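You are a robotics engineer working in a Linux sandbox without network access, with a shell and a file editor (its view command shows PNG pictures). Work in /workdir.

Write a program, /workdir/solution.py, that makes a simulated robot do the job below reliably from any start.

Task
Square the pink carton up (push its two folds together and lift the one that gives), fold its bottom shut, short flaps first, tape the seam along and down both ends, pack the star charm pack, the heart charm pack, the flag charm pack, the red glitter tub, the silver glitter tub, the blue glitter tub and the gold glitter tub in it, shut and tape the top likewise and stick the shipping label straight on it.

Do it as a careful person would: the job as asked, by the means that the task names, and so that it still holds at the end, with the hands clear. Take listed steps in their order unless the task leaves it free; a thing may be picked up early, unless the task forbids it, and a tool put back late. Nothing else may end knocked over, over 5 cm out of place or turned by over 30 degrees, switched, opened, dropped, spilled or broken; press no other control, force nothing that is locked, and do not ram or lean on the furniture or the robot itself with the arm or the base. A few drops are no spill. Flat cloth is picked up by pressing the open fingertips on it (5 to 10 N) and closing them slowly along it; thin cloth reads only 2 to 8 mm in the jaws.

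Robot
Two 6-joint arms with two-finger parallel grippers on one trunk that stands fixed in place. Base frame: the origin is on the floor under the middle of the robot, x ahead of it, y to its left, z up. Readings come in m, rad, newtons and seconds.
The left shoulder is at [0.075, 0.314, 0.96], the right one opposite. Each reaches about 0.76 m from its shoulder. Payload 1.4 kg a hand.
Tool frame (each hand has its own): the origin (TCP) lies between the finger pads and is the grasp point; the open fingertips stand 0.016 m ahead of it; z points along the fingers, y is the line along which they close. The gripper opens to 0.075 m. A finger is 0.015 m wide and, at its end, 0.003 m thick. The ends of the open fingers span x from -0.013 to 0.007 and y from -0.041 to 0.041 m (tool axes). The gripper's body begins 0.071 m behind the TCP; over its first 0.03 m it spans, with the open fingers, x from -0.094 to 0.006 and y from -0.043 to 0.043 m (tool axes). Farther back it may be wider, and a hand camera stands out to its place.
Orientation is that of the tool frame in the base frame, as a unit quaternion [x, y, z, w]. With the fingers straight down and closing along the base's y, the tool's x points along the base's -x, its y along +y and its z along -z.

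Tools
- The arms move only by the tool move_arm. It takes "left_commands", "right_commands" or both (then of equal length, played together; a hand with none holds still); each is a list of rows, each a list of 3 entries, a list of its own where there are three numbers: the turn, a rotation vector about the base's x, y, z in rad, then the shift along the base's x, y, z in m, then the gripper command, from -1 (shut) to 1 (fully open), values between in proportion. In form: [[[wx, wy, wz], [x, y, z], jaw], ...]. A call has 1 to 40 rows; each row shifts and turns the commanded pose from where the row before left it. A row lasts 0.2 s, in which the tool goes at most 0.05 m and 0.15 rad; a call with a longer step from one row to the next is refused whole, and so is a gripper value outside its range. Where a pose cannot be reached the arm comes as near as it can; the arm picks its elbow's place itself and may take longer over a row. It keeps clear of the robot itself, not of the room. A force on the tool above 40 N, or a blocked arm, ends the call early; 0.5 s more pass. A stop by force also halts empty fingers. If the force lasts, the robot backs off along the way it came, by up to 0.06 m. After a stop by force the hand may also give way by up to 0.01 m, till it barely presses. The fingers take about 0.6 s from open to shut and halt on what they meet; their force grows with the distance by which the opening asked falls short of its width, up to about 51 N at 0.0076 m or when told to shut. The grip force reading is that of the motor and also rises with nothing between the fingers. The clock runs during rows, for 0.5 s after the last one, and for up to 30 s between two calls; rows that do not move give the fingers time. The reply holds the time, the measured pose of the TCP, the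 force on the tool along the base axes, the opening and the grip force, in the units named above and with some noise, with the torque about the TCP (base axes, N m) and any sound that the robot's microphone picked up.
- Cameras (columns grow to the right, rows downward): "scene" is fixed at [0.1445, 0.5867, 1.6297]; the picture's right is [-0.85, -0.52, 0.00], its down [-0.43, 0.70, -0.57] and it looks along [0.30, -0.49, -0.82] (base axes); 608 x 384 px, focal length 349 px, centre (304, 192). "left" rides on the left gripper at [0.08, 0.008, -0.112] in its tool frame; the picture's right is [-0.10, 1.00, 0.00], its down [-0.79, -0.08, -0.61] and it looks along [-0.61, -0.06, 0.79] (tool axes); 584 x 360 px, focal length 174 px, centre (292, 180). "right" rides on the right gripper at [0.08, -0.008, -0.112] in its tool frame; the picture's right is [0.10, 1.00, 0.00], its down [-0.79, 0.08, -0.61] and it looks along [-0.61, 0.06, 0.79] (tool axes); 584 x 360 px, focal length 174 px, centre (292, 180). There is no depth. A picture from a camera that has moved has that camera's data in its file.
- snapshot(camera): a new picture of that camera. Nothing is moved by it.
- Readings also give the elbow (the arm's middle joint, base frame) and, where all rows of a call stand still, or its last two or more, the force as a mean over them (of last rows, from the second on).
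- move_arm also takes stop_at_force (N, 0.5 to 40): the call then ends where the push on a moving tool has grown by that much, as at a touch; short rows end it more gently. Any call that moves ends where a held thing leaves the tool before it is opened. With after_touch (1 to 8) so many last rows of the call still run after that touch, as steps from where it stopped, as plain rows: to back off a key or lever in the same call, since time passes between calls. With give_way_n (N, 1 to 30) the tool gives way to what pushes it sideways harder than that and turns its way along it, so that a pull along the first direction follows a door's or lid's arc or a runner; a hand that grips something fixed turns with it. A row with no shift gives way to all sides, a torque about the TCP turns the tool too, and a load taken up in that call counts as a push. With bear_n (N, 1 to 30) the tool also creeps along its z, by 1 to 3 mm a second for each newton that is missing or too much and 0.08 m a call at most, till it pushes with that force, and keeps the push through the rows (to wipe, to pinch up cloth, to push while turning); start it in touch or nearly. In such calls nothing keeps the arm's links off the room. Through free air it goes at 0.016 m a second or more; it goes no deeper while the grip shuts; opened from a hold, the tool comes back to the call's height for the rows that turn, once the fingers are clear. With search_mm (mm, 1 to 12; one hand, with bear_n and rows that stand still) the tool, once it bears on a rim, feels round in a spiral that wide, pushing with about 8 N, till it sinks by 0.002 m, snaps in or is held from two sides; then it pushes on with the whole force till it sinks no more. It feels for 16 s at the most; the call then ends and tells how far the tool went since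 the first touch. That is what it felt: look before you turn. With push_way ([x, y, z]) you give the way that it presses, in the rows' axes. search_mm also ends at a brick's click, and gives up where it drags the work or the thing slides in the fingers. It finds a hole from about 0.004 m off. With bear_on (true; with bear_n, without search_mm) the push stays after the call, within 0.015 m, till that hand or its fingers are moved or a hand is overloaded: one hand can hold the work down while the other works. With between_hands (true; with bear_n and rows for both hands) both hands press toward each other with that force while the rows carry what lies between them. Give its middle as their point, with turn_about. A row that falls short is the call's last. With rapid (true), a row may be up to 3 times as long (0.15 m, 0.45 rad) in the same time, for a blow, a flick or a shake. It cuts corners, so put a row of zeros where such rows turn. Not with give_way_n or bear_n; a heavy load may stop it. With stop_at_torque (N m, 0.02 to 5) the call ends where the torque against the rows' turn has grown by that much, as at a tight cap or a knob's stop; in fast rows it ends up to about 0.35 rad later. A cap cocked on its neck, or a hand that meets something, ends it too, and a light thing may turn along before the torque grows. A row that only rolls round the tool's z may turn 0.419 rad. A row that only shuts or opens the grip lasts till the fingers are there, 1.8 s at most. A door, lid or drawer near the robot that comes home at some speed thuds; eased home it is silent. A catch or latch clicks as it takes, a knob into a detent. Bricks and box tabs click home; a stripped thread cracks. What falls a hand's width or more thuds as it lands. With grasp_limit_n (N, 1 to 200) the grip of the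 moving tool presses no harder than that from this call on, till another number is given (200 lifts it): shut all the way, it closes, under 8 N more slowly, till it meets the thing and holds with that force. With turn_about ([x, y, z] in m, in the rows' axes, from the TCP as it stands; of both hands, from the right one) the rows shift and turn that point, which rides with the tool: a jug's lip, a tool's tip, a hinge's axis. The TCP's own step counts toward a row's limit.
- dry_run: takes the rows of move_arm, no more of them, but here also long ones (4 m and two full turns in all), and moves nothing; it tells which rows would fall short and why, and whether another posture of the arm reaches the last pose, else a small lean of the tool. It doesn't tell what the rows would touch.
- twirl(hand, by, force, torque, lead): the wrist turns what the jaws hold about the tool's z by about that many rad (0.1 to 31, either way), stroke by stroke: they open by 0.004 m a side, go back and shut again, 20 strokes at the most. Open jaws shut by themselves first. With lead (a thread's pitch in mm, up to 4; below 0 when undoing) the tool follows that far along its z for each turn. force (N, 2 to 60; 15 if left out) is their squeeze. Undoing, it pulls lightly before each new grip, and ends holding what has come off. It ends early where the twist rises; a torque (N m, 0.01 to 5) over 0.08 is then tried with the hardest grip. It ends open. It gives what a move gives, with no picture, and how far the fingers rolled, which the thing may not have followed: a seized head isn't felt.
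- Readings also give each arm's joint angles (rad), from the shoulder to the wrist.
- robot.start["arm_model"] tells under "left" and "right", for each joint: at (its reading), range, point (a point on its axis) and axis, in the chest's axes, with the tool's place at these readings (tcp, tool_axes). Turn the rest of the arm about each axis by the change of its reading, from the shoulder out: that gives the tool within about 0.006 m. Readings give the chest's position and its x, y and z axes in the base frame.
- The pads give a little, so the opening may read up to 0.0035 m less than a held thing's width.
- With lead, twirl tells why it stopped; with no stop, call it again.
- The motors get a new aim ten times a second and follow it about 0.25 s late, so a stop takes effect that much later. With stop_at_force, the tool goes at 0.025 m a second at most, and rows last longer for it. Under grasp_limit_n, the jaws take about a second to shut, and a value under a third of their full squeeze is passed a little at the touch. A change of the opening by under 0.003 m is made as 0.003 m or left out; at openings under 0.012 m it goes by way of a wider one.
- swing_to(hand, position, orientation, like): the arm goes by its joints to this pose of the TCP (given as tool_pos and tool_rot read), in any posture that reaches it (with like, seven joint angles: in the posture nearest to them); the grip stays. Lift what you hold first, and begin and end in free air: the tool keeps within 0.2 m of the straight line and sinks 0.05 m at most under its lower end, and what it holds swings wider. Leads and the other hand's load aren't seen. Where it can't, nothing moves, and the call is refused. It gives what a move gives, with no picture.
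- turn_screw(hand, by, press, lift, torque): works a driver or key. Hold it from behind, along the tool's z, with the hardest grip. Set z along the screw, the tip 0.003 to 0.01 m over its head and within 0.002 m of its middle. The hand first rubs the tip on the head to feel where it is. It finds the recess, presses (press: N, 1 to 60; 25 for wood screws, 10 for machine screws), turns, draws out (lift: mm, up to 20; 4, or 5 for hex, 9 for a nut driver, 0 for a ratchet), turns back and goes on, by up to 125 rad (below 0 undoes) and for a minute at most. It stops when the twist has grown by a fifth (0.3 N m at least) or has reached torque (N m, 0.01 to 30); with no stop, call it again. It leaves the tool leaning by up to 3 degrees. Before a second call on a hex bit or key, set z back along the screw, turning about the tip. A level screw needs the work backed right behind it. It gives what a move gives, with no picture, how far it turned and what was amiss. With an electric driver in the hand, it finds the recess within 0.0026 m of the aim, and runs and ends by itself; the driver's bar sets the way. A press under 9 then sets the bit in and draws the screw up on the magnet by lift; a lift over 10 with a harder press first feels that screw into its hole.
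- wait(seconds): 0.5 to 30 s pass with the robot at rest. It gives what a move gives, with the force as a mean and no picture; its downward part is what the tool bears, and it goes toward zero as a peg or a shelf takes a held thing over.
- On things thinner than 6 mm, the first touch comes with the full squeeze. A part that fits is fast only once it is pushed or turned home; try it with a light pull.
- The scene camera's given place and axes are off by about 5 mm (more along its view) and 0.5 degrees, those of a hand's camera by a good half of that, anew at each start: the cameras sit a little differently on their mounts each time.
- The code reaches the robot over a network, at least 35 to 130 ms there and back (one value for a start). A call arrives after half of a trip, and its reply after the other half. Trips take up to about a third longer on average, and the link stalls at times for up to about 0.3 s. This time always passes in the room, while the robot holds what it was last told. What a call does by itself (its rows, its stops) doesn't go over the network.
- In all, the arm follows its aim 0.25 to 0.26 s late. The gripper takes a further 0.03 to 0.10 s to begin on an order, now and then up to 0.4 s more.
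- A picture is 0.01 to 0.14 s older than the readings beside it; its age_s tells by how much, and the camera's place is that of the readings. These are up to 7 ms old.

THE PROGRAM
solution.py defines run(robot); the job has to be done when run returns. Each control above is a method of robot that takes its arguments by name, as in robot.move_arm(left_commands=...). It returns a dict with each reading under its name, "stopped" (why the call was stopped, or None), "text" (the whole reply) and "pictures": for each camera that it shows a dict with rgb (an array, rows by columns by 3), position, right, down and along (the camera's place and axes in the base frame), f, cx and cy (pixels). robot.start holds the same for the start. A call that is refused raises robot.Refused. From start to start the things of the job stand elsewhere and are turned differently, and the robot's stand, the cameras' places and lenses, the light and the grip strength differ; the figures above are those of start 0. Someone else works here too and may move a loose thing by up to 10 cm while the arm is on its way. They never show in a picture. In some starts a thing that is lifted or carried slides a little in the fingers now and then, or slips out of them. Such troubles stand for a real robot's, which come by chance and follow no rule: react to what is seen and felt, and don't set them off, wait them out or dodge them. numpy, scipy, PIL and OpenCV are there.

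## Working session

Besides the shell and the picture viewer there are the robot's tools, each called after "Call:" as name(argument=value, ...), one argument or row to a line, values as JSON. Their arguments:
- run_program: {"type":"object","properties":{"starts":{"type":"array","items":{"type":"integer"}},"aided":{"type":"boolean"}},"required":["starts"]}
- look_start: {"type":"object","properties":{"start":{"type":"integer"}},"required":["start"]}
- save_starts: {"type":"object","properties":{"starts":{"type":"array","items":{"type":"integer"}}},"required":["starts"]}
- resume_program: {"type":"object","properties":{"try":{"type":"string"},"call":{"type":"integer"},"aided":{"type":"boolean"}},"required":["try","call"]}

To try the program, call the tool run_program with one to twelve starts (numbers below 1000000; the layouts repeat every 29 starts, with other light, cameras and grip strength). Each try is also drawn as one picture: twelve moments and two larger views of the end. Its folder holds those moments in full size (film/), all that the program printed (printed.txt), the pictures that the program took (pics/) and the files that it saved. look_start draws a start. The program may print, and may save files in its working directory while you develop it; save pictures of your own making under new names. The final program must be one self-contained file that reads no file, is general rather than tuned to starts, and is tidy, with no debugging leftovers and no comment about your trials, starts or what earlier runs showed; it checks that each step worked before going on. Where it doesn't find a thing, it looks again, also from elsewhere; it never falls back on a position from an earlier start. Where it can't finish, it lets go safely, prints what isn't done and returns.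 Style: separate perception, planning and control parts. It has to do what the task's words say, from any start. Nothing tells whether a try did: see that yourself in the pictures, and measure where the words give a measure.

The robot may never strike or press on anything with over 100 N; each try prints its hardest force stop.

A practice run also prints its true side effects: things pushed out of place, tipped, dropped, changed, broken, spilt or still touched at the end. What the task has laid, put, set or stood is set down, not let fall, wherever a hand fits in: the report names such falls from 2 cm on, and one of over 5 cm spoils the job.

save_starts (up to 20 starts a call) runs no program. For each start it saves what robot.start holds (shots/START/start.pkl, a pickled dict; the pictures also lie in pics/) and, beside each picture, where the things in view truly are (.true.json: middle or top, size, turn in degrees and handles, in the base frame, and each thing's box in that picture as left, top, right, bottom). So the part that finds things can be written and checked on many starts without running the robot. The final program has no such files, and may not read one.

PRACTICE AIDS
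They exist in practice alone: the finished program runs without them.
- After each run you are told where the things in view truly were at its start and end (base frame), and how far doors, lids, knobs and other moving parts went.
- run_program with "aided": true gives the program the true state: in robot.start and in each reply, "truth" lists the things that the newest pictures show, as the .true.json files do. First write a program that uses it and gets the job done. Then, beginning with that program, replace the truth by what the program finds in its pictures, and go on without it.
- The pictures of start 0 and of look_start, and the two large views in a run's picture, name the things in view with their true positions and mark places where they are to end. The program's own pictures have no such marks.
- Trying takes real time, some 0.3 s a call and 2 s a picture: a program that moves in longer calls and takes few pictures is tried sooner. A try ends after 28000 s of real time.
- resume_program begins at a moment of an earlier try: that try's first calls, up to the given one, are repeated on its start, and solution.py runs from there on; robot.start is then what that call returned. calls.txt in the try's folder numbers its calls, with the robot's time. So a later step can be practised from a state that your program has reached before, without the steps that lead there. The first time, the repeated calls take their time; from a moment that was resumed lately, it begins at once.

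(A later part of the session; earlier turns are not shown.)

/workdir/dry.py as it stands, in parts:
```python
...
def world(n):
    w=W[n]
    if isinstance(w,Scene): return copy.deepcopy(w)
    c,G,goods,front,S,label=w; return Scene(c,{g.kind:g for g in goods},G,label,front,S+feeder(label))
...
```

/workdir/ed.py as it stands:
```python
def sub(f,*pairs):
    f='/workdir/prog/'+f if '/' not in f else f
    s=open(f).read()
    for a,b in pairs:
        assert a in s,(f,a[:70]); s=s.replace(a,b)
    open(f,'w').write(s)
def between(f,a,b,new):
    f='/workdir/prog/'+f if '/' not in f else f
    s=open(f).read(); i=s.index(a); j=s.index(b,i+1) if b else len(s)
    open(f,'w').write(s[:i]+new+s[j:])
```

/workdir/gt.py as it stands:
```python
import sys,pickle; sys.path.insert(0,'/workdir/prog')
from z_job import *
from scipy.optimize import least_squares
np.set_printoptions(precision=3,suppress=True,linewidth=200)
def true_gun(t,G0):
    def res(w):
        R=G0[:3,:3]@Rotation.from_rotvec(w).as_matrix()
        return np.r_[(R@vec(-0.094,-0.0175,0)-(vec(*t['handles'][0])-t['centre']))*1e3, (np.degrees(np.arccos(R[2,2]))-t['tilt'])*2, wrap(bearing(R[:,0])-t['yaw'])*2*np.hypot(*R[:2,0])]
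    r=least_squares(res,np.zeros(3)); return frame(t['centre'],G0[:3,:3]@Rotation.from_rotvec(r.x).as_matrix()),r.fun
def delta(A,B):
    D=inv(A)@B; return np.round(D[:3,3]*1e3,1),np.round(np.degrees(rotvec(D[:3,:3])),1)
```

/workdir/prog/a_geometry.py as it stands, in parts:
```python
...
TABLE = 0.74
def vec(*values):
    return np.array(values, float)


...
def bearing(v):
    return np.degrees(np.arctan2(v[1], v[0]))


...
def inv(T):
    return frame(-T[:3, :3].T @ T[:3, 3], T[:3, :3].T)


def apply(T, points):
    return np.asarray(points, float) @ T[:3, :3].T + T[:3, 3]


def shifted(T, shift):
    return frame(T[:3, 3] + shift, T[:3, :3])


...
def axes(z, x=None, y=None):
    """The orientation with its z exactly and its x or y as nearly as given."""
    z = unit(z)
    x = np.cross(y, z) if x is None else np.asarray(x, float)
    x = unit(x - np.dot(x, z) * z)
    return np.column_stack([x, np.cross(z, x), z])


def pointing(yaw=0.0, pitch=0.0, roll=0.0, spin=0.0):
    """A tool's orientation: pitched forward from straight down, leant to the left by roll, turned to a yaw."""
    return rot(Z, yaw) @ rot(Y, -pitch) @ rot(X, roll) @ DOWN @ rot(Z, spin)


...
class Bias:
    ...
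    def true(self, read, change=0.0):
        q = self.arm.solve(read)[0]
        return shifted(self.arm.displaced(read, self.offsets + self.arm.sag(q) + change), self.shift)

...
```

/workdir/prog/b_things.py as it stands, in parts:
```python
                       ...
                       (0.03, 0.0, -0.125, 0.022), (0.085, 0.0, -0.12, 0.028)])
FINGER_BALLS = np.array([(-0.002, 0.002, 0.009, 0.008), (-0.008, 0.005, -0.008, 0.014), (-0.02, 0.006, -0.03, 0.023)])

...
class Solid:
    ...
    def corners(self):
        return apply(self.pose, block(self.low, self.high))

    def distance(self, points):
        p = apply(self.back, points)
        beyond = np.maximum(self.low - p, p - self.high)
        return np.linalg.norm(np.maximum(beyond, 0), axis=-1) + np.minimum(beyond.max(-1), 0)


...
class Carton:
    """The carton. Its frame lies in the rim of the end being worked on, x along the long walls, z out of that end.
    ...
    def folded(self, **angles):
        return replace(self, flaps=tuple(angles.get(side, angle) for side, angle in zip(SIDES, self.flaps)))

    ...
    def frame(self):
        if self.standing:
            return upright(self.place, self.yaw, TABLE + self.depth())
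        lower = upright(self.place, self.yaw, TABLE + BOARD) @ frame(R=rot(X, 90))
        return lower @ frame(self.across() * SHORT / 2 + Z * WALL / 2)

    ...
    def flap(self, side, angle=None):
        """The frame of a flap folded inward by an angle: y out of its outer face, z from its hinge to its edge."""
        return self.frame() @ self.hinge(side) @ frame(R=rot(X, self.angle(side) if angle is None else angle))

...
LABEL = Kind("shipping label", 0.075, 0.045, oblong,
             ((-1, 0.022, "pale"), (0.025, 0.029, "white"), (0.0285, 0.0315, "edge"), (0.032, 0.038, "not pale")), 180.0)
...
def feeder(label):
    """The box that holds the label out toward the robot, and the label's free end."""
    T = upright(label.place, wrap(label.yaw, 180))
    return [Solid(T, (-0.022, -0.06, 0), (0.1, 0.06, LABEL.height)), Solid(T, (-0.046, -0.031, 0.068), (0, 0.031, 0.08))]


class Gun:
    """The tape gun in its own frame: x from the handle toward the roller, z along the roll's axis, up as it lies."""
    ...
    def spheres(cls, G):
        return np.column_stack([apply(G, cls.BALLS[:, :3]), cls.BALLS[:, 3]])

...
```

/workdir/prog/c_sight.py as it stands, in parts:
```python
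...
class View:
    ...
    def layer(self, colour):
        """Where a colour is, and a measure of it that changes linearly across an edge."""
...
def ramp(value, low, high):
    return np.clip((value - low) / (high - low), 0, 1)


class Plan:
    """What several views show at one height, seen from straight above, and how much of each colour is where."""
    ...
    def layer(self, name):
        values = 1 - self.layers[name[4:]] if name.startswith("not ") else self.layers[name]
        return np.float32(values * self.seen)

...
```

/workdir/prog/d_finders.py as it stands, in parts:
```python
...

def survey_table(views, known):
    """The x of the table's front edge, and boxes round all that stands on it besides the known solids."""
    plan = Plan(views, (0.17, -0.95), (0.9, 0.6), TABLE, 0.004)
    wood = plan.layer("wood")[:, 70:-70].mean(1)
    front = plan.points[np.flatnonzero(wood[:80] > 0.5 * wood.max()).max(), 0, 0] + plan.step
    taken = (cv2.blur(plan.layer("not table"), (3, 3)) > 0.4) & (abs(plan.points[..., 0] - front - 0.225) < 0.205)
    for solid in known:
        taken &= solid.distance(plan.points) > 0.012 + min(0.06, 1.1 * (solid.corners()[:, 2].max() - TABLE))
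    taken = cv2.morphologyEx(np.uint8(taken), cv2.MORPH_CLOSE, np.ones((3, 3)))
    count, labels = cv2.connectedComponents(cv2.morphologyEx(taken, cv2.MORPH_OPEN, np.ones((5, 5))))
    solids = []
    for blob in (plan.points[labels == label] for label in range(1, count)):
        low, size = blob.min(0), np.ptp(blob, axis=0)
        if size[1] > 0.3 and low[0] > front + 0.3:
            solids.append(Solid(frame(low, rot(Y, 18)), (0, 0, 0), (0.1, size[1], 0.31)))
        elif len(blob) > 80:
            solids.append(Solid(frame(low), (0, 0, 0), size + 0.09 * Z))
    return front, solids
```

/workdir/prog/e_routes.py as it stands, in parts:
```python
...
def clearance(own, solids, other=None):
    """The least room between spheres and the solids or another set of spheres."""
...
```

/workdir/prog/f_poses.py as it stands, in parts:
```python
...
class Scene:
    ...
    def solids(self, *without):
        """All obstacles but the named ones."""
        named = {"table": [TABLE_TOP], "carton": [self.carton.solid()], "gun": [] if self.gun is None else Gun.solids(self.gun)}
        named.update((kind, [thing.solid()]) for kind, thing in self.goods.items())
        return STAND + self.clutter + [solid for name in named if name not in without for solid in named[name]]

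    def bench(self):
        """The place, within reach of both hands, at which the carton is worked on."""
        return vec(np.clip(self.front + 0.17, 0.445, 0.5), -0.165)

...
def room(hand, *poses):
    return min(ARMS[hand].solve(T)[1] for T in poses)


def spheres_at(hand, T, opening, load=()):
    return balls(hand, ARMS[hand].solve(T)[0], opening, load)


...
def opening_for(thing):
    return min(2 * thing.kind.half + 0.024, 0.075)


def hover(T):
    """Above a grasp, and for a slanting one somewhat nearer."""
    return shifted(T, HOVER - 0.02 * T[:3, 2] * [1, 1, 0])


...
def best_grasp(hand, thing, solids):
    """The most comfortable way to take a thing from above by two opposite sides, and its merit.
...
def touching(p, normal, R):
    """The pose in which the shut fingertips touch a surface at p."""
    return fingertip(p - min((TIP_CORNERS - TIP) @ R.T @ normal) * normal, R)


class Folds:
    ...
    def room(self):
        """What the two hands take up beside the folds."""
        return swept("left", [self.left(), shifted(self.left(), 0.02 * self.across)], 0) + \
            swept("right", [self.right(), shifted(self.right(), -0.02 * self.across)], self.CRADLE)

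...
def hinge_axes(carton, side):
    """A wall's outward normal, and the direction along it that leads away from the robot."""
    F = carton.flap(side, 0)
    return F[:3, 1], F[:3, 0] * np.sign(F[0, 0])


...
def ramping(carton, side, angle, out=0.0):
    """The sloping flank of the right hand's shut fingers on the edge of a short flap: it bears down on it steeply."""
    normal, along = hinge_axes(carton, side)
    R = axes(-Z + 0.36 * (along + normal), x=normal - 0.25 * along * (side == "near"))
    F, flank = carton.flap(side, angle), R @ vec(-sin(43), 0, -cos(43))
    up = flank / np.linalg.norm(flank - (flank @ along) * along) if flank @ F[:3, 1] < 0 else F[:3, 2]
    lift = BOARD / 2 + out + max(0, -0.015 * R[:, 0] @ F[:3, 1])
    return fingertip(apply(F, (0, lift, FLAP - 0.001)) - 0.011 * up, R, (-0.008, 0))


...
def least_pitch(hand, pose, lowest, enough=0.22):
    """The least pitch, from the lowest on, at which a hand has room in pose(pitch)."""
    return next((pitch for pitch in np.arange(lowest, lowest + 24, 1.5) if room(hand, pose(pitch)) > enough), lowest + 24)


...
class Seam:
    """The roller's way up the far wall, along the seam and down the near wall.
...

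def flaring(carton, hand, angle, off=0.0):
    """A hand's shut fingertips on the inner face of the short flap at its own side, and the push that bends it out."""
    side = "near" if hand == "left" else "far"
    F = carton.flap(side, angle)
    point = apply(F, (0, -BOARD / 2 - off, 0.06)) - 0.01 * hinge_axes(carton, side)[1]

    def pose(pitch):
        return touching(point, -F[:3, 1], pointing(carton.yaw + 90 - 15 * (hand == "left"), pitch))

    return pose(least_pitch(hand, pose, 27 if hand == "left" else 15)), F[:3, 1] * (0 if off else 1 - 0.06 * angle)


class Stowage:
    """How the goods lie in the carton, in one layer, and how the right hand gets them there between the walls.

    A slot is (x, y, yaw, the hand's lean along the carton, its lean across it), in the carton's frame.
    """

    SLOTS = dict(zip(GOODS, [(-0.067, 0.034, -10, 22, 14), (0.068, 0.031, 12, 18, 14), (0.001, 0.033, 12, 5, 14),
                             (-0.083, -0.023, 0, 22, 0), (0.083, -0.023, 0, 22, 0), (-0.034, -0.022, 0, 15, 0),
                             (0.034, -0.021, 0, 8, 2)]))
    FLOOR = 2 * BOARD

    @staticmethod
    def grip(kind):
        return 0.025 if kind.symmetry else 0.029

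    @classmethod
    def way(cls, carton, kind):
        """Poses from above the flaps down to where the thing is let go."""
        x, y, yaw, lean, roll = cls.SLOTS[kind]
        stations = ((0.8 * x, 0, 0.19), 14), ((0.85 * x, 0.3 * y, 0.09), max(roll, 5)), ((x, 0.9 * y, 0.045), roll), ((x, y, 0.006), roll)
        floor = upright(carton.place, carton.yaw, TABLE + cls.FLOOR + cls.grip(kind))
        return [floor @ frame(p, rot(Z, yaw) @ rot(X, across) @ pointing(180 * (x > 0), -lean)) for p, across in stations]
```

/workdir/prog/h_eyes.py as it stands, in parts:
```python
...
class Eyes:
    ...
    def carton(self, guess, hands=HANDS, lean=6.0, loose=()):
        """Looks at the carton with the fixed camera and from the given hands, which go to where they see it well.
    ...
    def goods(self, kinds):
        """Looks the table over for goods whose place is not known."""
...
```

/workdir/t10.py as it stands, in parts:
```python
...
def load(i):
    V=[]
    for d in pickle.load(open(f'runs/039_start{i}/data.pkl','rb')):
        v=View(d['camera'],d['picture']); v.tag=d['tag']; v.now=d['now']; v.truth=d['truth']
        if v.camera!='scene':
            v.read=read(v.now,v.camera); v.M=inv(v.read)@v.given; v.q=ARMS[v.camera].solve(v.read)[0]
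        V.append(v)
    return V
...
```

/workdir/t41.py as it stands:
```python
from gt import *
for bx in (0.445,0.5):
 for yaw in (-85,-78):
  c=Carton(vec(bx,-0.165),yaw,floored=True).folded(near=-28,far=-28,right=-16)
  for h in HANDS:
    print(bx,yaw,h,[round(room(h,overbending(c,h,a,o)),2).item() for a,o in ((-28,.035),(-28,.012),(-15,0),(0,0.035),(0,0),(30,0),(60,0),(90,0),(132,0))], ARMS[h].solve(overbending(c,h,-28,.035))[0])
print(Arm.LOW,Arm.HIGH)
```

```bash
cd /workdir; python3 - <<'E'
from ed import *
sub('f_poses.py',('''    normal, along = hinge_axes(carton, side)
    for ease in np.arange(0, 0.5, 0.02):
        R = axes(-Z - (lean + ease * ramp(angle, 130, 70)) * normal + (forward + ease) * along,
                 x=normal - 0.3 * along * (hand == "left"))
''','''    normal, along = hinge_axes(carton, side)
    skew = 0.3 if hand == "left" else 0.55 * ramp(angle, 45, -10)
    for ease in np.arange(0, 0.5, 0.02):
        R = axes(-Z - (lean + ease * ramp(angle, 130, 70)) * normal + (forward + ease) * along, x=normal - skew * along)
'''))
between('f_poses.py','def flaring','class Stowage','''def flaring(carton, hand, angle, off=0.0):
    """A hand's shut fingertips on the inner face of the short flap at its own side, and the push that bends it out."""
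    side = "near" if hand == "left" else "far"

    def pose(pitch, F):
        point = apply(F, (0, -BOARD / 2 - off, 0.06)) - 0.01 * hinge_axes(carton, side)[1]
        return touching(point, -F[:3, 1], pointing(carton.yaw + 90 - 25 * (hand == "left"), pitch))

    pitch = least_pitch(hand, lambda pitch: shifted(pose(pitch, carton.flap(side, 15)), 0.045 * Z), 27 if hand == "left" else 15)
    F = carton.flap(side, angle)
    return pose(pitch, F), F[:3, 1] * (0 if off else 1 - 0.06 * angle)


''')
E
python3 t41.py; export OMP_NUM_THREADS=1; python3 dry.py -f upright 0 1 4 6 7 8 > /tmp/a.txt & python3 dry.py -f upright 10 14 19 20 28 > /tmp/b.txt; wait; cat /tmp/a.txt /tmp/b.txt
```

```text
0.445 -85 left [1.19, 1.28, 1.21, 1.21, 1.17, 1.09, 1.0, 1.0, 1.12] [ 0.633  0.384  1.866  0.201  1.464 -0.624]
0.445 -85 right [0.63, 0.63, 0.63, 0.59, 0.65, 0.59, 0.52, 0.55, 0.51] [-0.229  0.459  1.623  0.903  1.076 -1.359]
0.445 -78 left [1.11, 1.21, 1.22, 1.23, 1.18, 1.12, 1.02, 1.01, 1.14] [ 0.697  0.329  1.944  0.171  1.584 -0.48 ]
0.445 -78 right [0.51, 0.52, 0.52, 0.48, 0.55, 0.45, 0.37, 0.4, 0.37] [-0.212  0.575  1.443  1.024  1.063 -1.477]
0.5 -85 left [1.24, 1.19, 1.06, 1.12, 0.97, 0.79, 0.68, 0.68, 0.83] [ 0.559  0.544  1.622  0.292  1.417 -0.681]
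0.5 -85 right [0.53, 0.53, 0.53, 0.49, 0.56, 0.58, 0.5, 0.53, 0.5] [-0.201  0.667  1.297  1.006  1.081 -1.328]
0.5 -78 left [1.3, 1.23, 1.14, 1.16, 1.04, 0.85, 0.72, 0.71, 0.86] [ 0.613  0.48   1.725  0.24   1.53  -0.544]
0.5 -78 right [0.37, 0.38, 0.39, 0.34, 0.43, 0.45, 0.36, 0.38, 0.36] [-0.187  0.812  1.048  1.169  1.065 -1.449]
[-2.583 -1.536  0.035 -1.536  0.035 -2.059] [3.019 2.059 3.054 1.536 3.107 2.059]
0
t=841 cpu=27
   fold the top's short flaps: room r -0.042@fold_short_flaps:91
   start the top's first long flap: clutter -0.001@start_long_flap:125/l15
   take the gun to tape the top: things -0.030@descend:25
   tape the top: clutter -0.060@press:18/r23, arms 0.012@put:181
1
t=906 cpu=27
   pack the star charm pack: clutter 0.004@descend:25/l4
   fold the top's short flaps: room r -0.021@fold_short_flaps:91
   take the gun to tape the top: things -0.030@descend:25
   tape the top: clutter -0.036@press:18/r22
4
t=819 cpu=27
   fold the top's short flaps: room r -0.048@fold_short_flaps:91
   start the top's first long flap: clutter -0.008@start_long_flap:125/l15
   take the gun to tape the top: things -0.030@descend:25
   tape the top: clutter -0.069@press:18/r23, arms 0.012@press:18
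6
t=836 cpu=26
   pack the star charm pack: clutter 0.000@descend:25/l7
   fold the top's short flaps: room r -0.048@fold_short_flaps:91
   start the top's first long flap: clutter -0.008@start_long_flap:125/l15
   take the gun to tape the top: things -0.030@descend:25
   tape the top: clutter -0.069@press:18/r23, arms 0.012@press:18
7
t=1006 cpu=33
   pack the star charm pack: clutter -0.005@let_go:35/l4
   fold the top's short flaps: room r -0.048@fold_short_flaps:91
   start the top's first long flap: clutter -0.008@start_long_flap:125/l15
   take the gun to tape the top: clutter 0.002@prepare:40/r11, things -0.030@descend:25
   tape the top: clutter -0.069@press:18/r23, arms 0.012@press:18
8
t=378 cpu=12
   TROUBLE pack the star charm pack: the goods stay in the way ['stow:49', 'bring:42', 'clear:119']
10
t=611 cpu=20
   TROUBLE pack the blue glitter tub: the blue glitter tub can't be reached ['stow:49', 'bring:43', 'shift:88']
14
t=378 cpu=11
   TROUBLE pack the star charm pack: the star charm pack can't be reached ['stow:49', 'bring:43', 'shift:88']
19
t=954 cpu=29
   pack the star charm pack: clutter -0.004@descend:25/l1
   pack the flag charm pack: clutter 0.003@descend:24/l10
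   pack the gold glitter tub: clutter -0.002@descend:23/l7
   fold the top's short flaps: room r -0.021@fold_short_flaps:91
   take the gun to tape the top: things -0.030@descend:25
   tape the top: clutter -0.036@press:18/r22
20
t=427 cpu=13
   TROUBLE pack the heart charm pack: the heart charm pack can't be reached ['stow:49', 'bring:43', 'shift:88']
28
t=901 cpu=27
   pack the flag charm pack: clutter 0.001@descend:24/r10
   fold the top's short flaps: room r -0.042@fold_short_flaps:91
   start the top's first long flap: clutter -0.001@start_long_flap:125/l15
   take the gun to tape the top: things -0.030@descend:25
   tape the top: clutter -0.060@press:18/r23, arms 0.012@press:18
```

```bash
cd /workdir; ls shots | wc -l; ls shots/10 shots/10/pics; python3 -c "
import json;d=json.load(open('shots/10/pics/000_scene.true.json'))
for t in (d if isinstance(d,list) else d['things']): print(t)" | cut -c1-260 | head -40; cat > t42.py <<'E'
from gt import *
import dry
for n in dry.W:
    s=dry.world(n); s.carton=Carton(s.bench(),-78,floored=True).folded(near=-28,far=-28,right=-16); s.gun=None
    out=[]
    for k,t in s.goods.items():
        v=[max(best_grasp(h,t,s.solids('table',*w))[1] for h in HANDS) for w in (GOODS,(*GOODS,'carton'))]
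        free=max(best_grasp(h,t,STAND)[1] for h in HANDS)
        if v[0]<0.4: out.append(f"{k.name.split()[0]}{np.round(t.place,3)} y{t.yaw:.0f} {v[0]:.2f}/{v[1]:.2f}/{free:.2f}")
    print(n,f'front {s.front:.2f} label',np.round(s.label.place,3),f'{s.label.yaw:.0f}',*out,sep=' | ')
E
python3 t42.py
```

```text
29
shots/10:
pics
start.pkl

shots/10/pics:
000_left.json
000_left.png
000_left.true.json
000_right.json
000_right.png
000_right.true.json
000_scene.json
000_scene.png
000_scene.true.json
{'name': 'pink carton', 'centre': [0.525, -0.135, 0.742], 'size': [0.22, 0.101, 0.004], 'yaw': -90.0, 'tilt': 0, 'foot_top_z': [0.74, 0.743]}
{'name': 'star charm pack', 'centre': [0.608, 0.064, 0.753], 'size': [0.05, 0.05, 0.026], 'yaw': 97.0, 'tilt': 0, 'foot_top_z': [0.74, 0.766], 'box': [326, 151, 352, 175]}
{'name': 'pink carton inside', 'top': [0.48, -0.135, 0.818], 'size': [0.208, 0.138], 'yaw': -90.0}
{'name': 'heart charm pack', 'centre': [0.48, 0.141, 0.753], 'size': [0.05, 0.05, 0.026], 'yaw': 152.0, 'tilt': 0, 'foot_top_z': [0.74, 0.766], 'box': [272, 142, 295, 164]}
{'name': 'flag charm pack', 'centre': [0.499, 0.049, 0.753], 'size': [0.05, 0.05, 0.026], 'yaw': 60.0, 'tilt': 0, 'foot_top_z': [0.74, 0.766], 'box': [287, 163, 311, 187]}
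{'name': 'red glitter tub', 'centre': [0.576, 0.169, 0.758], 'size': [0.04, 0.04, 0.036], 'yaw': -143.0, 'tilt': 0, 'foot_top_z': [0.74, 0.776], 'box': [308, 129, 323, 148]}
{'name': 'silver glitter tub', 'centre': [0.391, 0.151, 0.758], 'size': [0.04, 0.04, 0.036], 'yaw': -126.0, 'tilt': 0, 'foot_top_z': [0.74, 0.776], 'box': [246, 147, 257, 157]}
{'name': 'blue glitter tub', 'centre': [0.662, 0.222, 0.758], 'size': [0.04, 0.04, 0.036], 'yaw': -32.0, 'tilt': 0, 'foot_top_z': [0.74, 0.776], 'box': [333, 113, 346, 132]}
{'name': 'gold glitter tub', 'centre': [0.388, 0.042, 0.758], 'size': [0.04, 0.04, 0.036], 'yaw': 94.0, 'tilt': 0, 'foot_top_z': [0.74, 0.776], 'box': [247, 172, 264, 194]}
{'name': 'shipping label', 'centre': [0.673, 0.12, 0.815], 'size': [0.06, 0.09, 0.0], 'yaw': -90.0, 'tilt': 0, 'foot_top_z': [0.814, 0.816], 'box': [337, 117, 378, 137]}
{'name': 'pink carton left bottom flap', 'centre': [0.44, -0.1, 0.748], 'handles': [[0.41, -0.124, 0.749]], 'moves': 'turns', 'axis': [0.0, -1.0, 0.03], 'pivot': [0.478, -0.1, 0.748], 'now': 0.0, 'shut_open': [90.0, 0.0], 'box': [267, 200, 315, 253]}
{'name': 'pink carton front bottom flap', 'centre': [0.436, -0.135, 0.742], 'handles': [[0.406, -0.099, 0.742]], 'moves': 'turns', 'axis': [0.0, 1.0, 0.0], 'pivot': [0.474, -0.135, 0.742], 'now': 0.0, 'shut_open': [90.0, 0.0], 'box': [266, 207, 314, 284]}
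{'name': 'pink carton back bottom flap', 'centre': [0.436, -0.285, 0.751], 'handles': [[0.406, -0.321, 0.751]], 'moves': 'turns', 'axis': [0.0, -1.0, 0.0], 'pivot': [0.474, -0.285, 0.751], 'now': 0.0, 'shut_open': [90.0, 0.0], 'box': [280, 248, 347, 351]}
{'name': 'ball of twine', 'centre': [0.5, 0.35, 0.775], 'size': [0.073, 0.073, 0.07], 'yaw': 40.0, 'tilt': 0, 'foot_top_z': [0.74, 0.81], 'box': [260, 86, 287, 117]}
{'name': 'pink carton left wall', 'centre': [0.525, -0.1, 0.748], 'moves': 'turns', 'axis': [-1.0, 0.0, 0.0], 'pivot': [0.525, -0.175, 0.749], 'now': 2.0, 'shut_open': [90.0, 0.0], 'box': [298, 192, 357, 246]}
{'name': 'pink carton right bottom flap', 'centre': [0.44, -0.32, 0.744], 'handles': [[0.41, -0.296, 0.744]], 'moves': 'turns', 'axis': [0.0, 1.0, -0.03], 'pivot': [0.478, -0.32, 0.744], 'now': -0.0, 'shut_open': [90.0, 0.0], 'box': [309, 341, 347, 352]}
0 | front 0.29 label | [0.619 0.139] | 20
1 | front 0.33 label | [0.666 0.02 ] | 0 | star[0.551 0.022] y-45 0.28/1.00/1.00 | flag[ 0.584 -0.068] y-123 -4.13/0.95/0.95 | red[ 0.475 -0.04 ] y-147 -2.63/1.00/1.00
4 | front 0.23 label | [0.584 0.01 ] | -8 | flag[ 0.49  -0.065] y-175 -3.90/1.00/1.00 | gold[ 0.291 -0.072] y-95 -0.19/1.00/1.00
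6 | front 0.24 label | [0.567 0.067] | 0 | flag[ 0.457 -0.022] y-179 -1.39/1.00/1.00
7 | front 0.21 label | [0.561 0.063] | 0 | flag[ 0.486 -0.038] y-72 -3.21/1.00/1.00 | silver[ 0.517 -0.157] y-49 -4.59/1.00/1.00 | gold[ 0.39  -0.076] y-161 -3.84/1.00/1.00
8 | front 0.37 label | [0.735 0.065] | -3 | star[ 0.453 -0.027] y81 -1.07/1.00/1.00 | red[ 0.667 -0.004] y-106 0.02/0.80/0.80 | silver[0.541 0.003] y-52 -0.27/1.00/1.00 | blue[ 0.648 -0.092] y79 -3.09/0.95/0.95
10 | front 0.33 label | [0.667 0.117] | 0 | blue[0.662 0.222] y-32 -0.11/-0.11/0.95
14 | front 0.33 label | [0.689 0.02 ] | -3 | star[0.614 0.131] y144 -0.86/-0.86/0.95 | red[ 0.423 -0.049] y-1 -2.46/1.00/1.00 | silver[ 0.614 -0.095] y-108 -2.06/0.95/0.95 | blue[0.614 0.002] y-165 0.01/0.80/0.95 | gold[ 0.497 -0.023] y2 -1.63/1.00/1.00
19 | front 0.33 label | [0.677 0.061] | -12 | star[ 0.531 -0.045] y22 -3.59/1.00/1.00 | silver[ 0.445 -0.056] y117 -3.41/1.00/1.00
20 | front 0.33 label | [ 0.68  -0.023] | -6 | heart[0.719 0.087] y-179 -0.49/-0.49/0.37 | flag[ 0.586 -0.079] y11 -3.13/1.00/1.00 | gold[ 0.495 -0.049] y-108 -3.71/1.00/1.00
24 | front 0.37 label | [0.715 0.02 ] | 0 | star[ 0.467 -0.068] y126 -4.61/1.00/1.00 | heart[0.664 0.197] y-180 -0.52/-0.52/0.95 | flag[ 0.689 -0.104] y-167 -5.23/0.90/0.90 | silver[0.51  0.004] y83 0.28/1.00/1.00
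28 | front 0.29 label | [0.625 0.142] | 3
```

View /workdir/runs/049_start10/film/11_527s.png

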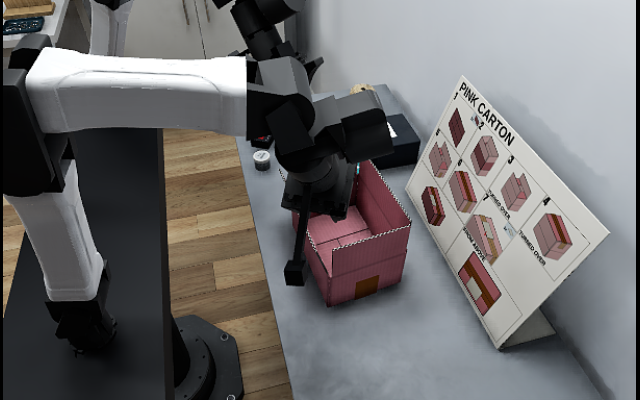

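```bash
cd /workdir; cat > t43.py <<'E'
from gt import *
import dry
for n,name in ((10,'blue'),(14,'star'),(20,'heart'),(24,'heart')):
    s=dry.world(n); t=[t for k,t in s.goods.items() if name in k.name][0]
    S=s.clutter
    print(n,name,t.place,t.yaw,[ (np.round(c.corners().min(0),3).tolist(),np.round(c.corners().max(0),3).tolist()) for c in S[:-2]])
    v,T=best_grasp('left',t,STAND+S)[::-1]
    B=spheres_at('left',T,opening_for(t))
    D=np.array([c.distance(B[:,:3])-B[:,3] for c in S]); i,j=np.unravel_index(D.argmin(),D.shape)
    print('   ',v,'yaw',bearing(-T[:3,0]),'pitch',np.degrees(np.arccos(-T[2,2])),'solid',i-len(S),'ball',j,D.min(),'room',room('left',T,hover(T)))
E
python3 t43.py; python3 - <<'E'
import json,numpy as np
for n in range(29):
    d=json.load(open(f'/workdir/shots/{n}/pics/000_scene.true.json')); d=d if isinstance(d,list) else d['things']
    L=[t for t in d if t['name']=='shipping label']
    if not L: print(n,'no label'); continue
    L=L[0]; o=[]
    for t in d:
        if 'charm' in t['name'] or 'glitter' in t['name']:
            dx,dy=t['centre'][0]-L['centre'][0],t['centre'][1]-L['centre'][1]
            if dx>-0.1 and abs(dy)<0.14 or t['centre'][0]>0.66: o.append(f"{t['name'].split()[0]}({t['centre'][0]:.2f},{t['centre'][1]:.2f}) d({dx*1e3:.0f},{dy*1e3:.0f}) y{(t['yaw']+45)%90-45:.0f}")
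    print(n,np.round(L['centre'][:2],2),L['yaw']+90,*o,[t['name'] for t in d if not any(w in t['name'] for w in ('charm','glitter','carton','label','gun'))])
E
```

```text
10 blue [0.662 0.222] -32.0 [([0.358, 0.442, 0.74], [0.406, 0.598, 0.83]), ([0.45, -0.842, 0.74], [0.566, -0.706, 0.83]), ([0.466, 0.314, 0.74], [0.586, 0.426, 0.83]), ([0.466, 0.442, 0.74], [0.494, 0.486, 0.83]), ([0.674, 0.286, 0.74], [0.762, 0.37, 0.83]), ([0.69, -0.814, 0.74], [0.762, -0.738, 0.83]), ([0.702, -0.446, 0.709], [0.893, -0.022, 1.035])]
    -0.10885537130389322 yaw -20.0 pitch 50.0 solid -2 ball 10 -0.006106264455646718 room 1.0363649574570553
14 star [0.614 0.131] 144.0 [([0.358, 0.29, 0.74], [0.498, 0.598, 0.83]), ([0.454, -0.95, 0.74], [0.542, -0.858, 0.83]), ([0.466, 0.158, 0.74], [0.582, 0.246, 0.83]), ([0.678, -0.602, 0.709], [0.869, -0.178, 1.035]), ([0.678, 0.15, 0.74], [0.762, 0.218, 0.83]), ([0.726, -0.95, 0.74], [0.762, -0.91, 0.83])]
    -0.8631429847688706 yaw 42.0 pitch 50.0 solid -6 ball 7 -0.015157715817226448 room 0.5885361320718424
20 heart [0.719 0.087] -179.0 [([0.358, 0.338, 0.74], [0.602, 0.598, 0.83]), ([0.45, -0.906, 0.74], [0.538, -0.81, 0.83]), ([0.47, 0.21, 0.74], [0.582, 0.298, 0.83]), ([0.67, 0.178, 0.74], [0.762, 0.27, 0.83]), ([0.682, -0.55, 0.709], [0.873, -0.158, 1.035]), ([0.726, -0.898, 0.74], [0.762, -0.858, 0.83])]
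    -0.49128743614664583 yaw -11.000000000000002 pitch 50.0 solid -2 ball 10 -0.01069544923375975 room 0.23494216764908596
24 heart [0.664 0.197] -180.0 [([0.398, 0.342, 0.74], [0.586, 0.598, 0.83]), ([0.502, -0.95, 0.74], [0.598, -0.802, 0.83]), ([0.514, 0.214, 0.74], [0.642, 0.31, 0.83]), ([0.73, 0.186, 0.74], [0.802, 0.278, 0.83]), ([0.75, -0.518, 0.709], [0.941, -0.118, 1.035])]
    -0.5166666666665776 yaw -0.0 pitch 36.0 solid -5 ball 4 -0.01099999999999893 room 0.5514805505100909
0 [0.62 0.14] 20.0 blue(0.54,0.20) d(-81,59) y19 gold(0.63,0.28) d(6,138) y29 ['ball of twine']
1 [0.67 0.02] 0.0 flag(0.58,-0.07) d(-89,-88) y-33 blue(0.62,0.15) d(-52,134) y21 ['ball of twine']
2 [0.57 0.07] 0.0 red(0.49,0.16) d(-87,89) y37 silver(0.50,0.04) d(-76,-32) y7 blue(0.53,-0.04) d(-42,-113) y-12 ['ball of twine']
3 [0.55 0.11] 2.0 heart(0.47,0.17) d(-79,55) y20 flag(0.46,0.02) d(-97,-90) y-6 []
4 [0.59 0.01] -7.0 flag(0.49,-0.07) d(-99,-76) y5 red(0.50,0.12) d(-88,105) y-10 ['ball of twine']
5 [0.68 0.14] -12.0 silver(0.59,0.22) d(-90,84) y-8 []
6 [0.57 0.07] 0.0 star(0.48,0.13) d(-95,61) y21 silver(0.47,0.05) d(-100,-22) y-3 gold(0.55,0.17) d(-21,99) y-20 []
7 [0.57 0.06] 0.0 flag(0.49,-0.04) d(-85,-103) y18 ['ball of twine']
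8 [0.74 0.07] -2.0 red(0.67,-0.00) d(-77,-72) y-16 []
9 [0.65 0.13] -3.0 heart(0.57,0.23) d(-77,100) y38 flag(0.55,0.04) d(-98,-89) y8 red(0.56,0.12) d(-82,-11) y-38 ['ball of twine']
10 [0.67 0.12] 0.0 star(0.61,0.06) d(-65,-56) y7 red(0.58,0.17) d(-97,49) y37 blue(0.66,0.22) d(-11,102) y-32 ['ball of twine']
11 [0.63 0.01] 24.0 ['ball of twine']
12 [0.62 0.07] 0.0 flag(0.54,-0.01) d(-81,-81) y-4 red(0.54,0.13) d(-81,63) y-3 ['ball of twine']
13 [0.73 0.12] 20.0 blue(0.64,0.13) d(-94,10) y6 ['ball of twine']
14 [0.7  0.02] -2.0 star(0.61,0.13) d(-81,108) y-36 silver(0.61,-0.10) d(-81,-118) y-18 blue(0.61,0.00) d(-81,-21) y15 []
15 [0.69 0.06] -14.0 silver(0.60,0.12) d(-91,58) y43 ['ball of twine']
16 [0.68 0.07] -5.0 heart(0.61,0.20) d(-69,130) y-4 gold(0.61,-0.00) d(-75,-75) y19 ['ball of twine']
17 [0.64 0.08] -5.0 flag(0.55,0.06) d(-85,-19) y41 ['ball of twine']
18 [0.64 0.14] -17.0 heart(0.60,0.27) d(-38,133) y-3 []
19 [0.68 0.06] -11.0 flag(0.60,0.13) d(-85,66) y34 ['ball of twine']
20 [ 0.69 -0.02] -6.0 heart(0.72,0.09) d(30,108) y1 ['ball of twine']
21 [0.72 0.04] -11.0 ['ball of twine']
22 [0.67 0.19] -6.0 flag(0.58,0.14) d(-84,-49) y-34 ['ball of twine']
23 [ 0.68 -0.  ] -4.0 blue(0.71,0.11) d(25,116) y-42 ['ball of twine']
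24 [0.72 0.02] 0.0 heart(0.66,0.20) d(-59,177) y0 flag(0.69,-0.10) d(-34,-124) y13 ['ball of twine']
25 [ 0.61 -0.03] 2.0 heart(0.53,-0.03) d(-83,3) y-6 ['ball of twine']
26 [0.64 0.05] -5.0 ['ball of twine']
27 [0.74 0.03] 10.0 flag(0.66,0.08) d(-86,53) y-21 red(0.65,-0.01) d(-100,-33) y-42 silver(0.68,0.24) d(-70,218) y34 ['ball of twine']
28 [0.63 0.15] 3.0 star(0.55,0.03) d(-88,-116) y-16 flag(0.54,0.15) d(-92,4) y-35 []
```

```bash
cd /workdir; ls -la /tmp/views.pkl; cat tv.py; grep -l worlds.pkl *.py; grep -n "class Plan" -A42 prog/c_sight.py; grep -n "not table" -B3 -A8 prog/c_sight.py
```

```text
-rw-r--r-- 1 agent agent 508167861 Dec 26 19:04 /tmp/views.pkl
from t19 import *
D=pickle.load(open('/tmp/views.pkl','rb'))
for i in D:
    for v in D[i][1]: v.rgb=v.rgb.astype(np.float32)
NAMES=['star charm pack','heart charm pack','flag charm pack','red glitter tub','silver glitter tub','blue glitter tub','gold glitter tub']
def true(i):
    T=truth(i)
    for v in D[i][1]: T.update({t['name']:t for t in v.truth})
    return T
dry.py
t26.py
122:class Plan:
123-    """What several views show at one height, seen from straight above, and how much of each colour is where."""
124-
125-    def __init__(self, views, low, high, height, step):
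126-        self.points, self.step = grid(low, high, height, step), step
127-        total, weights = np.full(self.points.shape, 1e-6), np.full(self.points.shape[:2], 1e-6)
128-        for view in views:
129-            rgb, seen = view.lookup(self.points)
130-            ray = view.pose[:3, 3] - self.points
131-            weight = seen * (ray[..., 2].clip(0) / (ray * ray).sum(2)) ** 3
132-            total += rgb * (weight / view.table_grey())[..., None]
133-            weights += weight
134-        self.seen, self.rgb = weights > 0.002, np.float32(total / weights[..., None])
135-        log = np.log(self.rgb + 0.03)
136-        red, blue, light = log[..., 0] - log[..., 1], log[..., 2] - log[..., 1], self.rgb.mean(2)
137-        around = cv2.medianBlur(np.uint8(100 * light.clip(0.75, 1.2)), 2 * round(0.05 / step) + 1) / 100
138-        light, tint = light / around, np.hypot(red, blue)
139-        slopes = [cv2.Sobel(cv2.GaussianBlur(np.log(self.rgb + 0.15), (0, 0), 0.001 / step), -1, *way) / (8 * step)
140-                  for way in ((1, 0), (0, 1))]
141-        self.layers = {
142-            "edge": ramp(np.linalg.norm(np.dstack(slopes), axis=2), 20, 120),
143-            "teal": ramp(red, -0.1, -0.3) * ramp(abs(blue), 0.35, 0.2) * ramp(light, 0.3, 0.5),
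144-            "red": ramp(red, 0.25, 0.6) * ramp(abs(blue), 0.6, 0.35) * ramp(self.rgb[..., 0], 0.4, 0.6),
145-            "blue": ramp(blue, 0.1, 0.3) * ramp(red, -0.05, -0.2) * ramp(self.rgb[..., 2], 0.25, 0.4),
146-            "yellow": ramp(blue, -0.15, -0.45) * ramp(red, 0.4, 0.28) * ramp(light, 0.6, 0.85),
147-            "orange": ramp(blue, -0.3, -0.6) * ramp(red, 0.25, 0.4),
148-            "cream": ramp(blue, -0.03, -0.09) * ramp(tint, 0.45, 0.3) * ramp(light, 0.95, 1.15),
149-            "white": ramp(tint, 0.3, 0.15) * ramp(light, 1.0, 1.25),
150-            "pale": ramp(light, 0.9, 1.2),
151-            "charcoal": ramp(light, 0.9, 0.6) * ramp(light, 0.1, 0.22) * ramp(red, 0.7, 0.4),
152-            "wood": ramp(red - blue, 0.25, 0.45) * ramp(blue, -0.1, -0.2),
153-            "table": ramp(tint, 0.22, 0.14) * ramp(red - blue, 0.09, 0.04) * ramp(light, 0.45, 0.6)}
154-
155-    def layer(self, name):
156-        values = 1 - self.layers[name[4:]] if name.startswith("not ") else self.layers[name]
157-        return np.float32(values * self.seen)
158-
159-    def match(self, zones, shape, yaws, taken=()):
160-        """The place and yaw at which rings of given colours fit best, and the score, from 0 to 1.
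161-
162-        A zone is (inner size, outer size, colour); shape(u, v) is the size of the ring that a point lies on.
163-        """
164-        span = np.arange(-round(0.065 / self.step), round(0.065 / self.step) + 1) * self.step
```

```bash
cd /workdir; cat t26.py; cat > t44.py <<'E'
from tv import *
import dry,sys
ims=[]
for i in (10,14,20,24):
    V=D[i][1]; s=dry.world(i); T=true(i)
    print(i,[(k,t['centre'],t['size']) for k,t in T.items() if not any(w in k for w in ('charm','glitter','carton','label','gun'))])
    row=[]
    for h in (TABLE,TABLE+0.04,TABLE+0.075):
        p=Plan(V,(0.42,-0.1),(0.86,0.4),h,0.0015); im=np.uint8((p.rgb*150).clip(0,255)).copy()
        for c in s.clutter:
            q=((c.corners()[:,:2]-p.points[0,0,:2])/p.step)[:,::-1].astype(np.int32); cv2.polylines(im,[cv2.convexHull(q)],True,(255,255,0),1)
        row.append(im[::-1,::-1])
    ims.append(np.hstack(row))
cv2.imwrite('v/a.png',np.vstack(ims)[...,::-1])
E
python3 t44.py
```

```text
from tv import *
ims=[]; W={}
for i in STARTS:
    op,V,c=D[i]; T=true(i)
    G,sc=find_gun(V,(0.3,-0.8),(0.75,-0.25))
    lab=find_thing(V,LABEL,(0.5,-0.15),(0.8,0.3))[0]
    goods=[Thing(k,np.array(T[k.name]['centre'][:2]),T[k.name]['yaw']) for k in GOODS]
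    front,S=survey_table(V,[c.solid()]+feeder(lab)+Gun.solids(G)+[g.solid() for g in goods])
    W[i]=(c,G,goods,front,S,find_thing(V,LABEL,(0.5,-0.15),(0.8,0.3))[0])
    p=Plan(V,(0.15,-0.95),(0.9,0.45),0.74,0.003); im=np.ascontiguousarray(p.rgb*150)
    for s in S+feeder(lab)+Gun.solids(G)+[c.solid()]:
        cv2.polylines(im,[cv2.convexHull(np.int32(((s.corners()[:,:2]-[0.15,-0.95])/0.003)[:,::-1]))],True,(0,255,0))
    im[int((front-.15)/.003)]=(255,0,0); ims.append(im[::-1,::-1])
    print(i,round(front,2),'gun',G[:2,3]*1e3,round(bearing(G[:,0])),'carton',np.array(c.place)*1e3,round(c.yaw+90),[(k,t.get('centre')) for k,t in T.items() if 'carton' not in k and k not in NAMES+['shipping label','blue tape gun'] and 'goal' not in k] if i<2 else '')
pickle.dump(W,open('worlds.pkl','wb'))
sheet(ims,'v/a.png',3)
10 [('ball of twine', [0.5, 0.35, 0.775], [0.073, 0.073, 0.07]), ('pen pot', [0.49, -0.745, 0.789], [0.08, 0.08, 0.098])]
14 [('ball of twine', [0.5, 0.2, 0.775], [0.073, 0.073, 0.07])]
20 [('ball of twine', [0.5, 0.25, 0.775], [0.073, 0.073, 0.07])]
24 [('ball of twine', [0.55, 0.25, 0.775], [0.073, 0.073, 0.07])]
```

View /workdir/v/a.png

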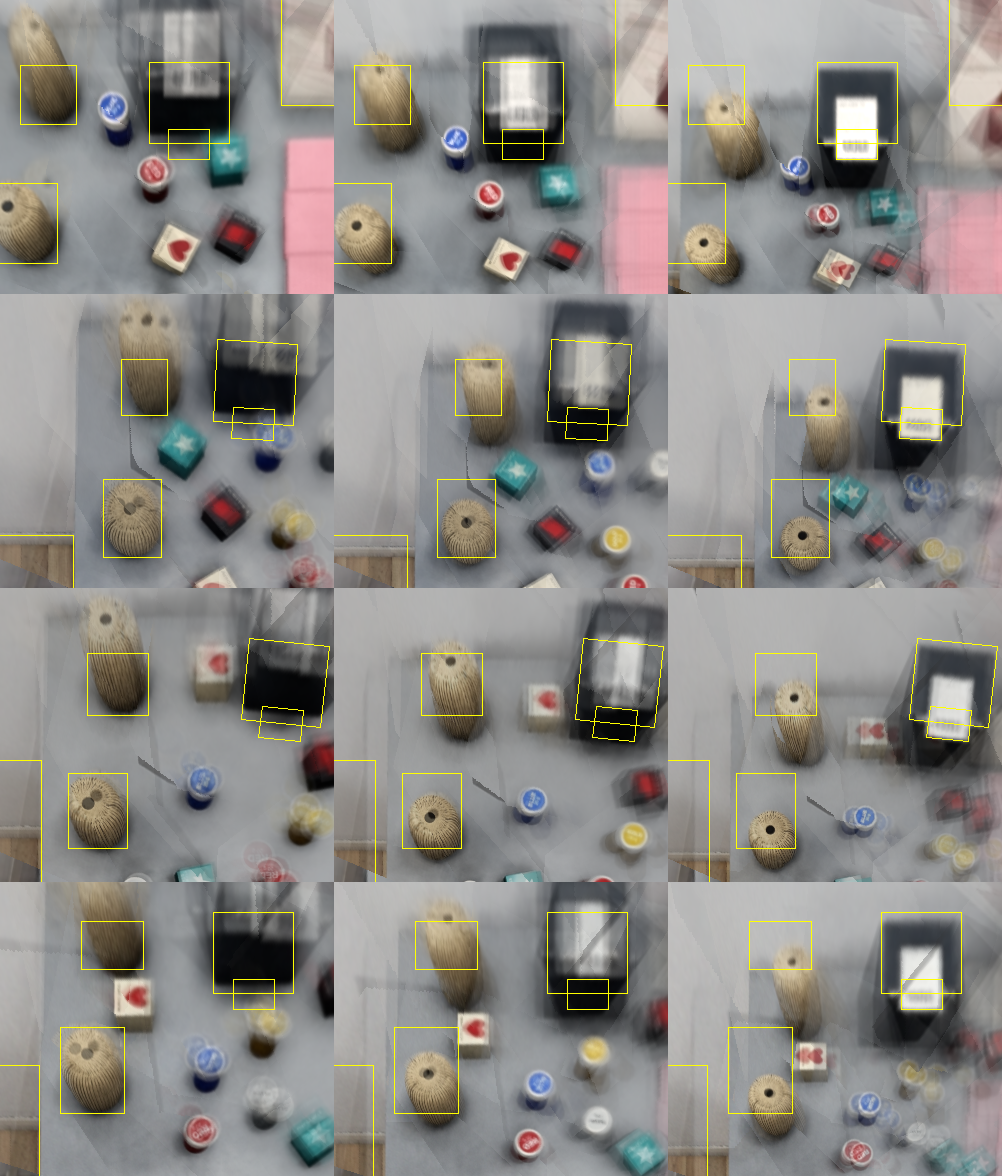

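```bash
cd /workdir; python3 - <<'E'
from ed import *
sub('b_things.py',('[(-0.002, 0.002, 0.009, 0.008), (-0.008, 0.005, -0.008, 0.014), (-0.02, 0.006, -0.03, 0.023)]','[(-0.002, -0.002, 0.009, 0.008), (-0.008, -0.005, -0.008, 0.014), (-0.02, -0.004, -0.03, 0.023)]'),
('(-0.022, -0.06, 0), (0.1, 0.06, LABEL.height)','(-0.022, -0.053, 0), (0.1, 0.053, LABEL.height)'))
sub('d_finders.py',('''    taken = (cv2.blur(plan.layer("not table"), (3, 3)) > 0.4) & (abs(plan.points[..., 0] - front - 0.225) < 0.205)
''','''    cover = np.minimum(plan.layer("not table"), Plan(views, *TABLE_AREA, TABLE + 0.05, plan.step).layer("not table"))
    taken = (cv2.blur(cover, (3, 3)) > 0.4) & (abs(plan.points[..., 0] - front - 0.225) < 0.205)
'''),('plan = Plan(views, (0.17, -0.95), (0.9, 0.6), TABLE, 0.004)','plan = Plan(views, *TABLE_AREA, TABLE, 0.004)'),
('def survey_table','TABLE_AREA = (0.17, -0.95), (0.9, 0.6)\n\n\ndef survey_table'),('size + 0.09 * Z','size + 0.08 * Z'))
E
cp worlds.pkl worlds_old.pkl; python3 t26.py | cut -c1-100; cat > t45.py <<'E'
from gt import *
ST=[Seam.READY,Seam.START]+Seam.RISE+Seam.RUN+Seam.FALL+Seam.CUT[:3]
for pitch,gx in ((-28,-0.055),(-15,-0.055),(-28,-0.08),(-15,-0.08),(0,-0.055)):
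  held=frame((gx,Gun.HANDLE_Y,-0.006),pointing(180,pitch))
  for b in ((0.445,-0.165),(0.445,-0.25),(0.5,-0.165)):
    o=[]
    for yaw in (-20,-30,-40,-50,-60,-70,-80):
        s=Seam(Carton(vec(*b),yaw,floored=True)); Ts=[s.gun(x)@held for x in ST]
        o.append('%d: %.2f %3.0f'%(yaw,room('right',*Ts),1e3*min(clearance(spheres_at('right',T,0.023,Gun.spheres(inv(held))),STAND) for T in Ts)))
    print(pitch,gx,b,' | '.join(o))
E
python3 t45.py
```

```text
0 0.29 gun [469.8 -424.2] 10 carton [514.3 -90.1] -5 [('ball of twine', [0.45, 0.4, 0.775]), ('pen p
1 0.33 gun [544.3 -625.2] 10 carton [522.9 -234.2] 0 [('ball of twine', [0.5, 0.25, 0.775]), ('label
4 0.23 gun [528.4 -646.8] -7 carton [453.2 -229.5] -19 
6 0.24 gun [443.9 -577.3] 10 carton [422.7 -186.1] 0 
7 0.21 gun [431.7 -634.8] 3 carton [332.6 -264.0] 14 
8 0.37 gun [608.0 -646.4] 2 carton [481.7 -243.3] 7 
10 0.33 gun [541.3 -526.2] 10 carton [522.3 -135.4] 0 
14 0.33 gun [536.2 -700.8] 3 carton [546.0 -274.1] -14 
19 0.33 gun [531.9 -579.1] 5 carton [520.0 -220.3] 7 
20 0.33 gun [533.1 -645.7] 16 carton [532.6 -274.0] 3 
24 0.37 gun [665.9 -643.6] -3 carton [501.2 -234.6] -2 
28 0.29 gun [534.9 -594.8] -6 carton [398.7 -203.2] 17 
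-28 -0.055 (0.445, -0.165) -20: 0.06 -73 | -30: 0.25 -67 | -40: 0.48 -65 | -50: 0.51 -47 | -60: 0.42 -12 | -70: 0.35  29 | -80: 0.30  47
-28 -0.055 (0.445, -0.25) -20: -0.09 -73 | -30: 0.03 -67 | -40: 0.19 -65 | -50: 0.41 -47 | -60: 0.48 -18 | -70: 0.41  21 | -80: 0.34  61
-28 -0.055 (0.5, -0.165) -20: 0.09 -45 | -30: 0.28 -40 | -40: 0.52 -35 | -50: 0.64  -9 | -60: 0.53  26 | -70: 0.43  54 | -80: 0.35  41
-15 -0.055 (0.445, -0.165) -20: -0.11 -78 | -30: 0.05 -77 | -40: 0.27 -70 | -50: 0.46 -62 | -60: 0.55 -36 | -70: 0.45  -5 | -80: 0.35  29
-15 -0.055 (0.445, -0.25) -20: -0.48 -88 | -30: -0.13 -77 | -40: -0.02 -71 | -50: 0.20 -68 | -60: 0.38 -42 | -70: 0.52  -7 | -80: 0.43  24
-15 -0.055 (0.5, -0.165) -20: -0.05 -70 | -30: 0.11 -57 | -40: 0.34 -45 | -50: 0.57 -24 | -60: 0.68  -0 | -70: 0.56  30 | -80: 0.45  52
-28 -0.08 (0.445, -0.165) -20: 0.14 -76 | -30: 0.32 -60 | -40: 0.55 -57 | -50: 0.47 -49 | -60: 0.40 -17 | -70: 0.34  31 | -80: 0.23  14
-28 -0.08 (0.445, -0.25) -20: 0.02 -76 | -30: 0.12 -60 | -40: 0.28 -57 | -50: 0.50 -49 | -60: 0.44 -17 | -70: 0.38  27 | -80: 0.32  68
-28 -0.08 (0.5, -0.165) -20: 0.12 -49 | -30: 0.33 -48 | -40: 0.58 -30 | -50: 0.60  -6 | -60: 0.50  27 | -70: 0.41  58 | -80: -0.02  11
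-15 -0.08 (0.445, -0.165) -20: -0.05 -74 | -30: 0.11 -74 | -40: 0.34 -69 | -50: 0.53 -57 | -60: 0.51 -41 | -70: 0.42  -2 | -80: 0.33  32
-15 -0.08 (0.445, -0.25) -20: -0.43 -74 | -30: -0.06 -74 | -40: 0.06 -69 | -50: 0.27 -57 | -60: 0.46 -46 | -70: 0.49  -8 | -80: 0.40  28
-15 -0.08 (0.5, -0.165) -20: -0.02 -57 | -30: 0.15 -56 | -40: 0.38 -51 | -50: 0.62 -29 | -60: 0.64   3 | -70: 0.53  30 | -80: 0.43  53
0 -0.055 (0.445, -0.165) -20: -0.29 -98 | -30: -0.14 -89 | -40: -0.04 -78 | -50: 0.07 -65 | -60: 0.19 -45 | -70: 0.31 -21 | -80: 0.33   6
0 -0.055 (0.445, -0.25) -20: -0.83 -164 | -30: -0.26 -112 | -40: -0.20 -90 | -50: -0.08 -73 | -60: 0.03 -52 | -70: 0.14 -27 | -80: 0.26   7
0 -0.055 (0.5, -0.165) -20: -0.16 -70 | -30: -0.09 -58 | -40: 0.00 -44 | -50: 0.11 -31 | -60: 0.24  -9 | -70: 0.37  15 | -80: 0.46  37
```

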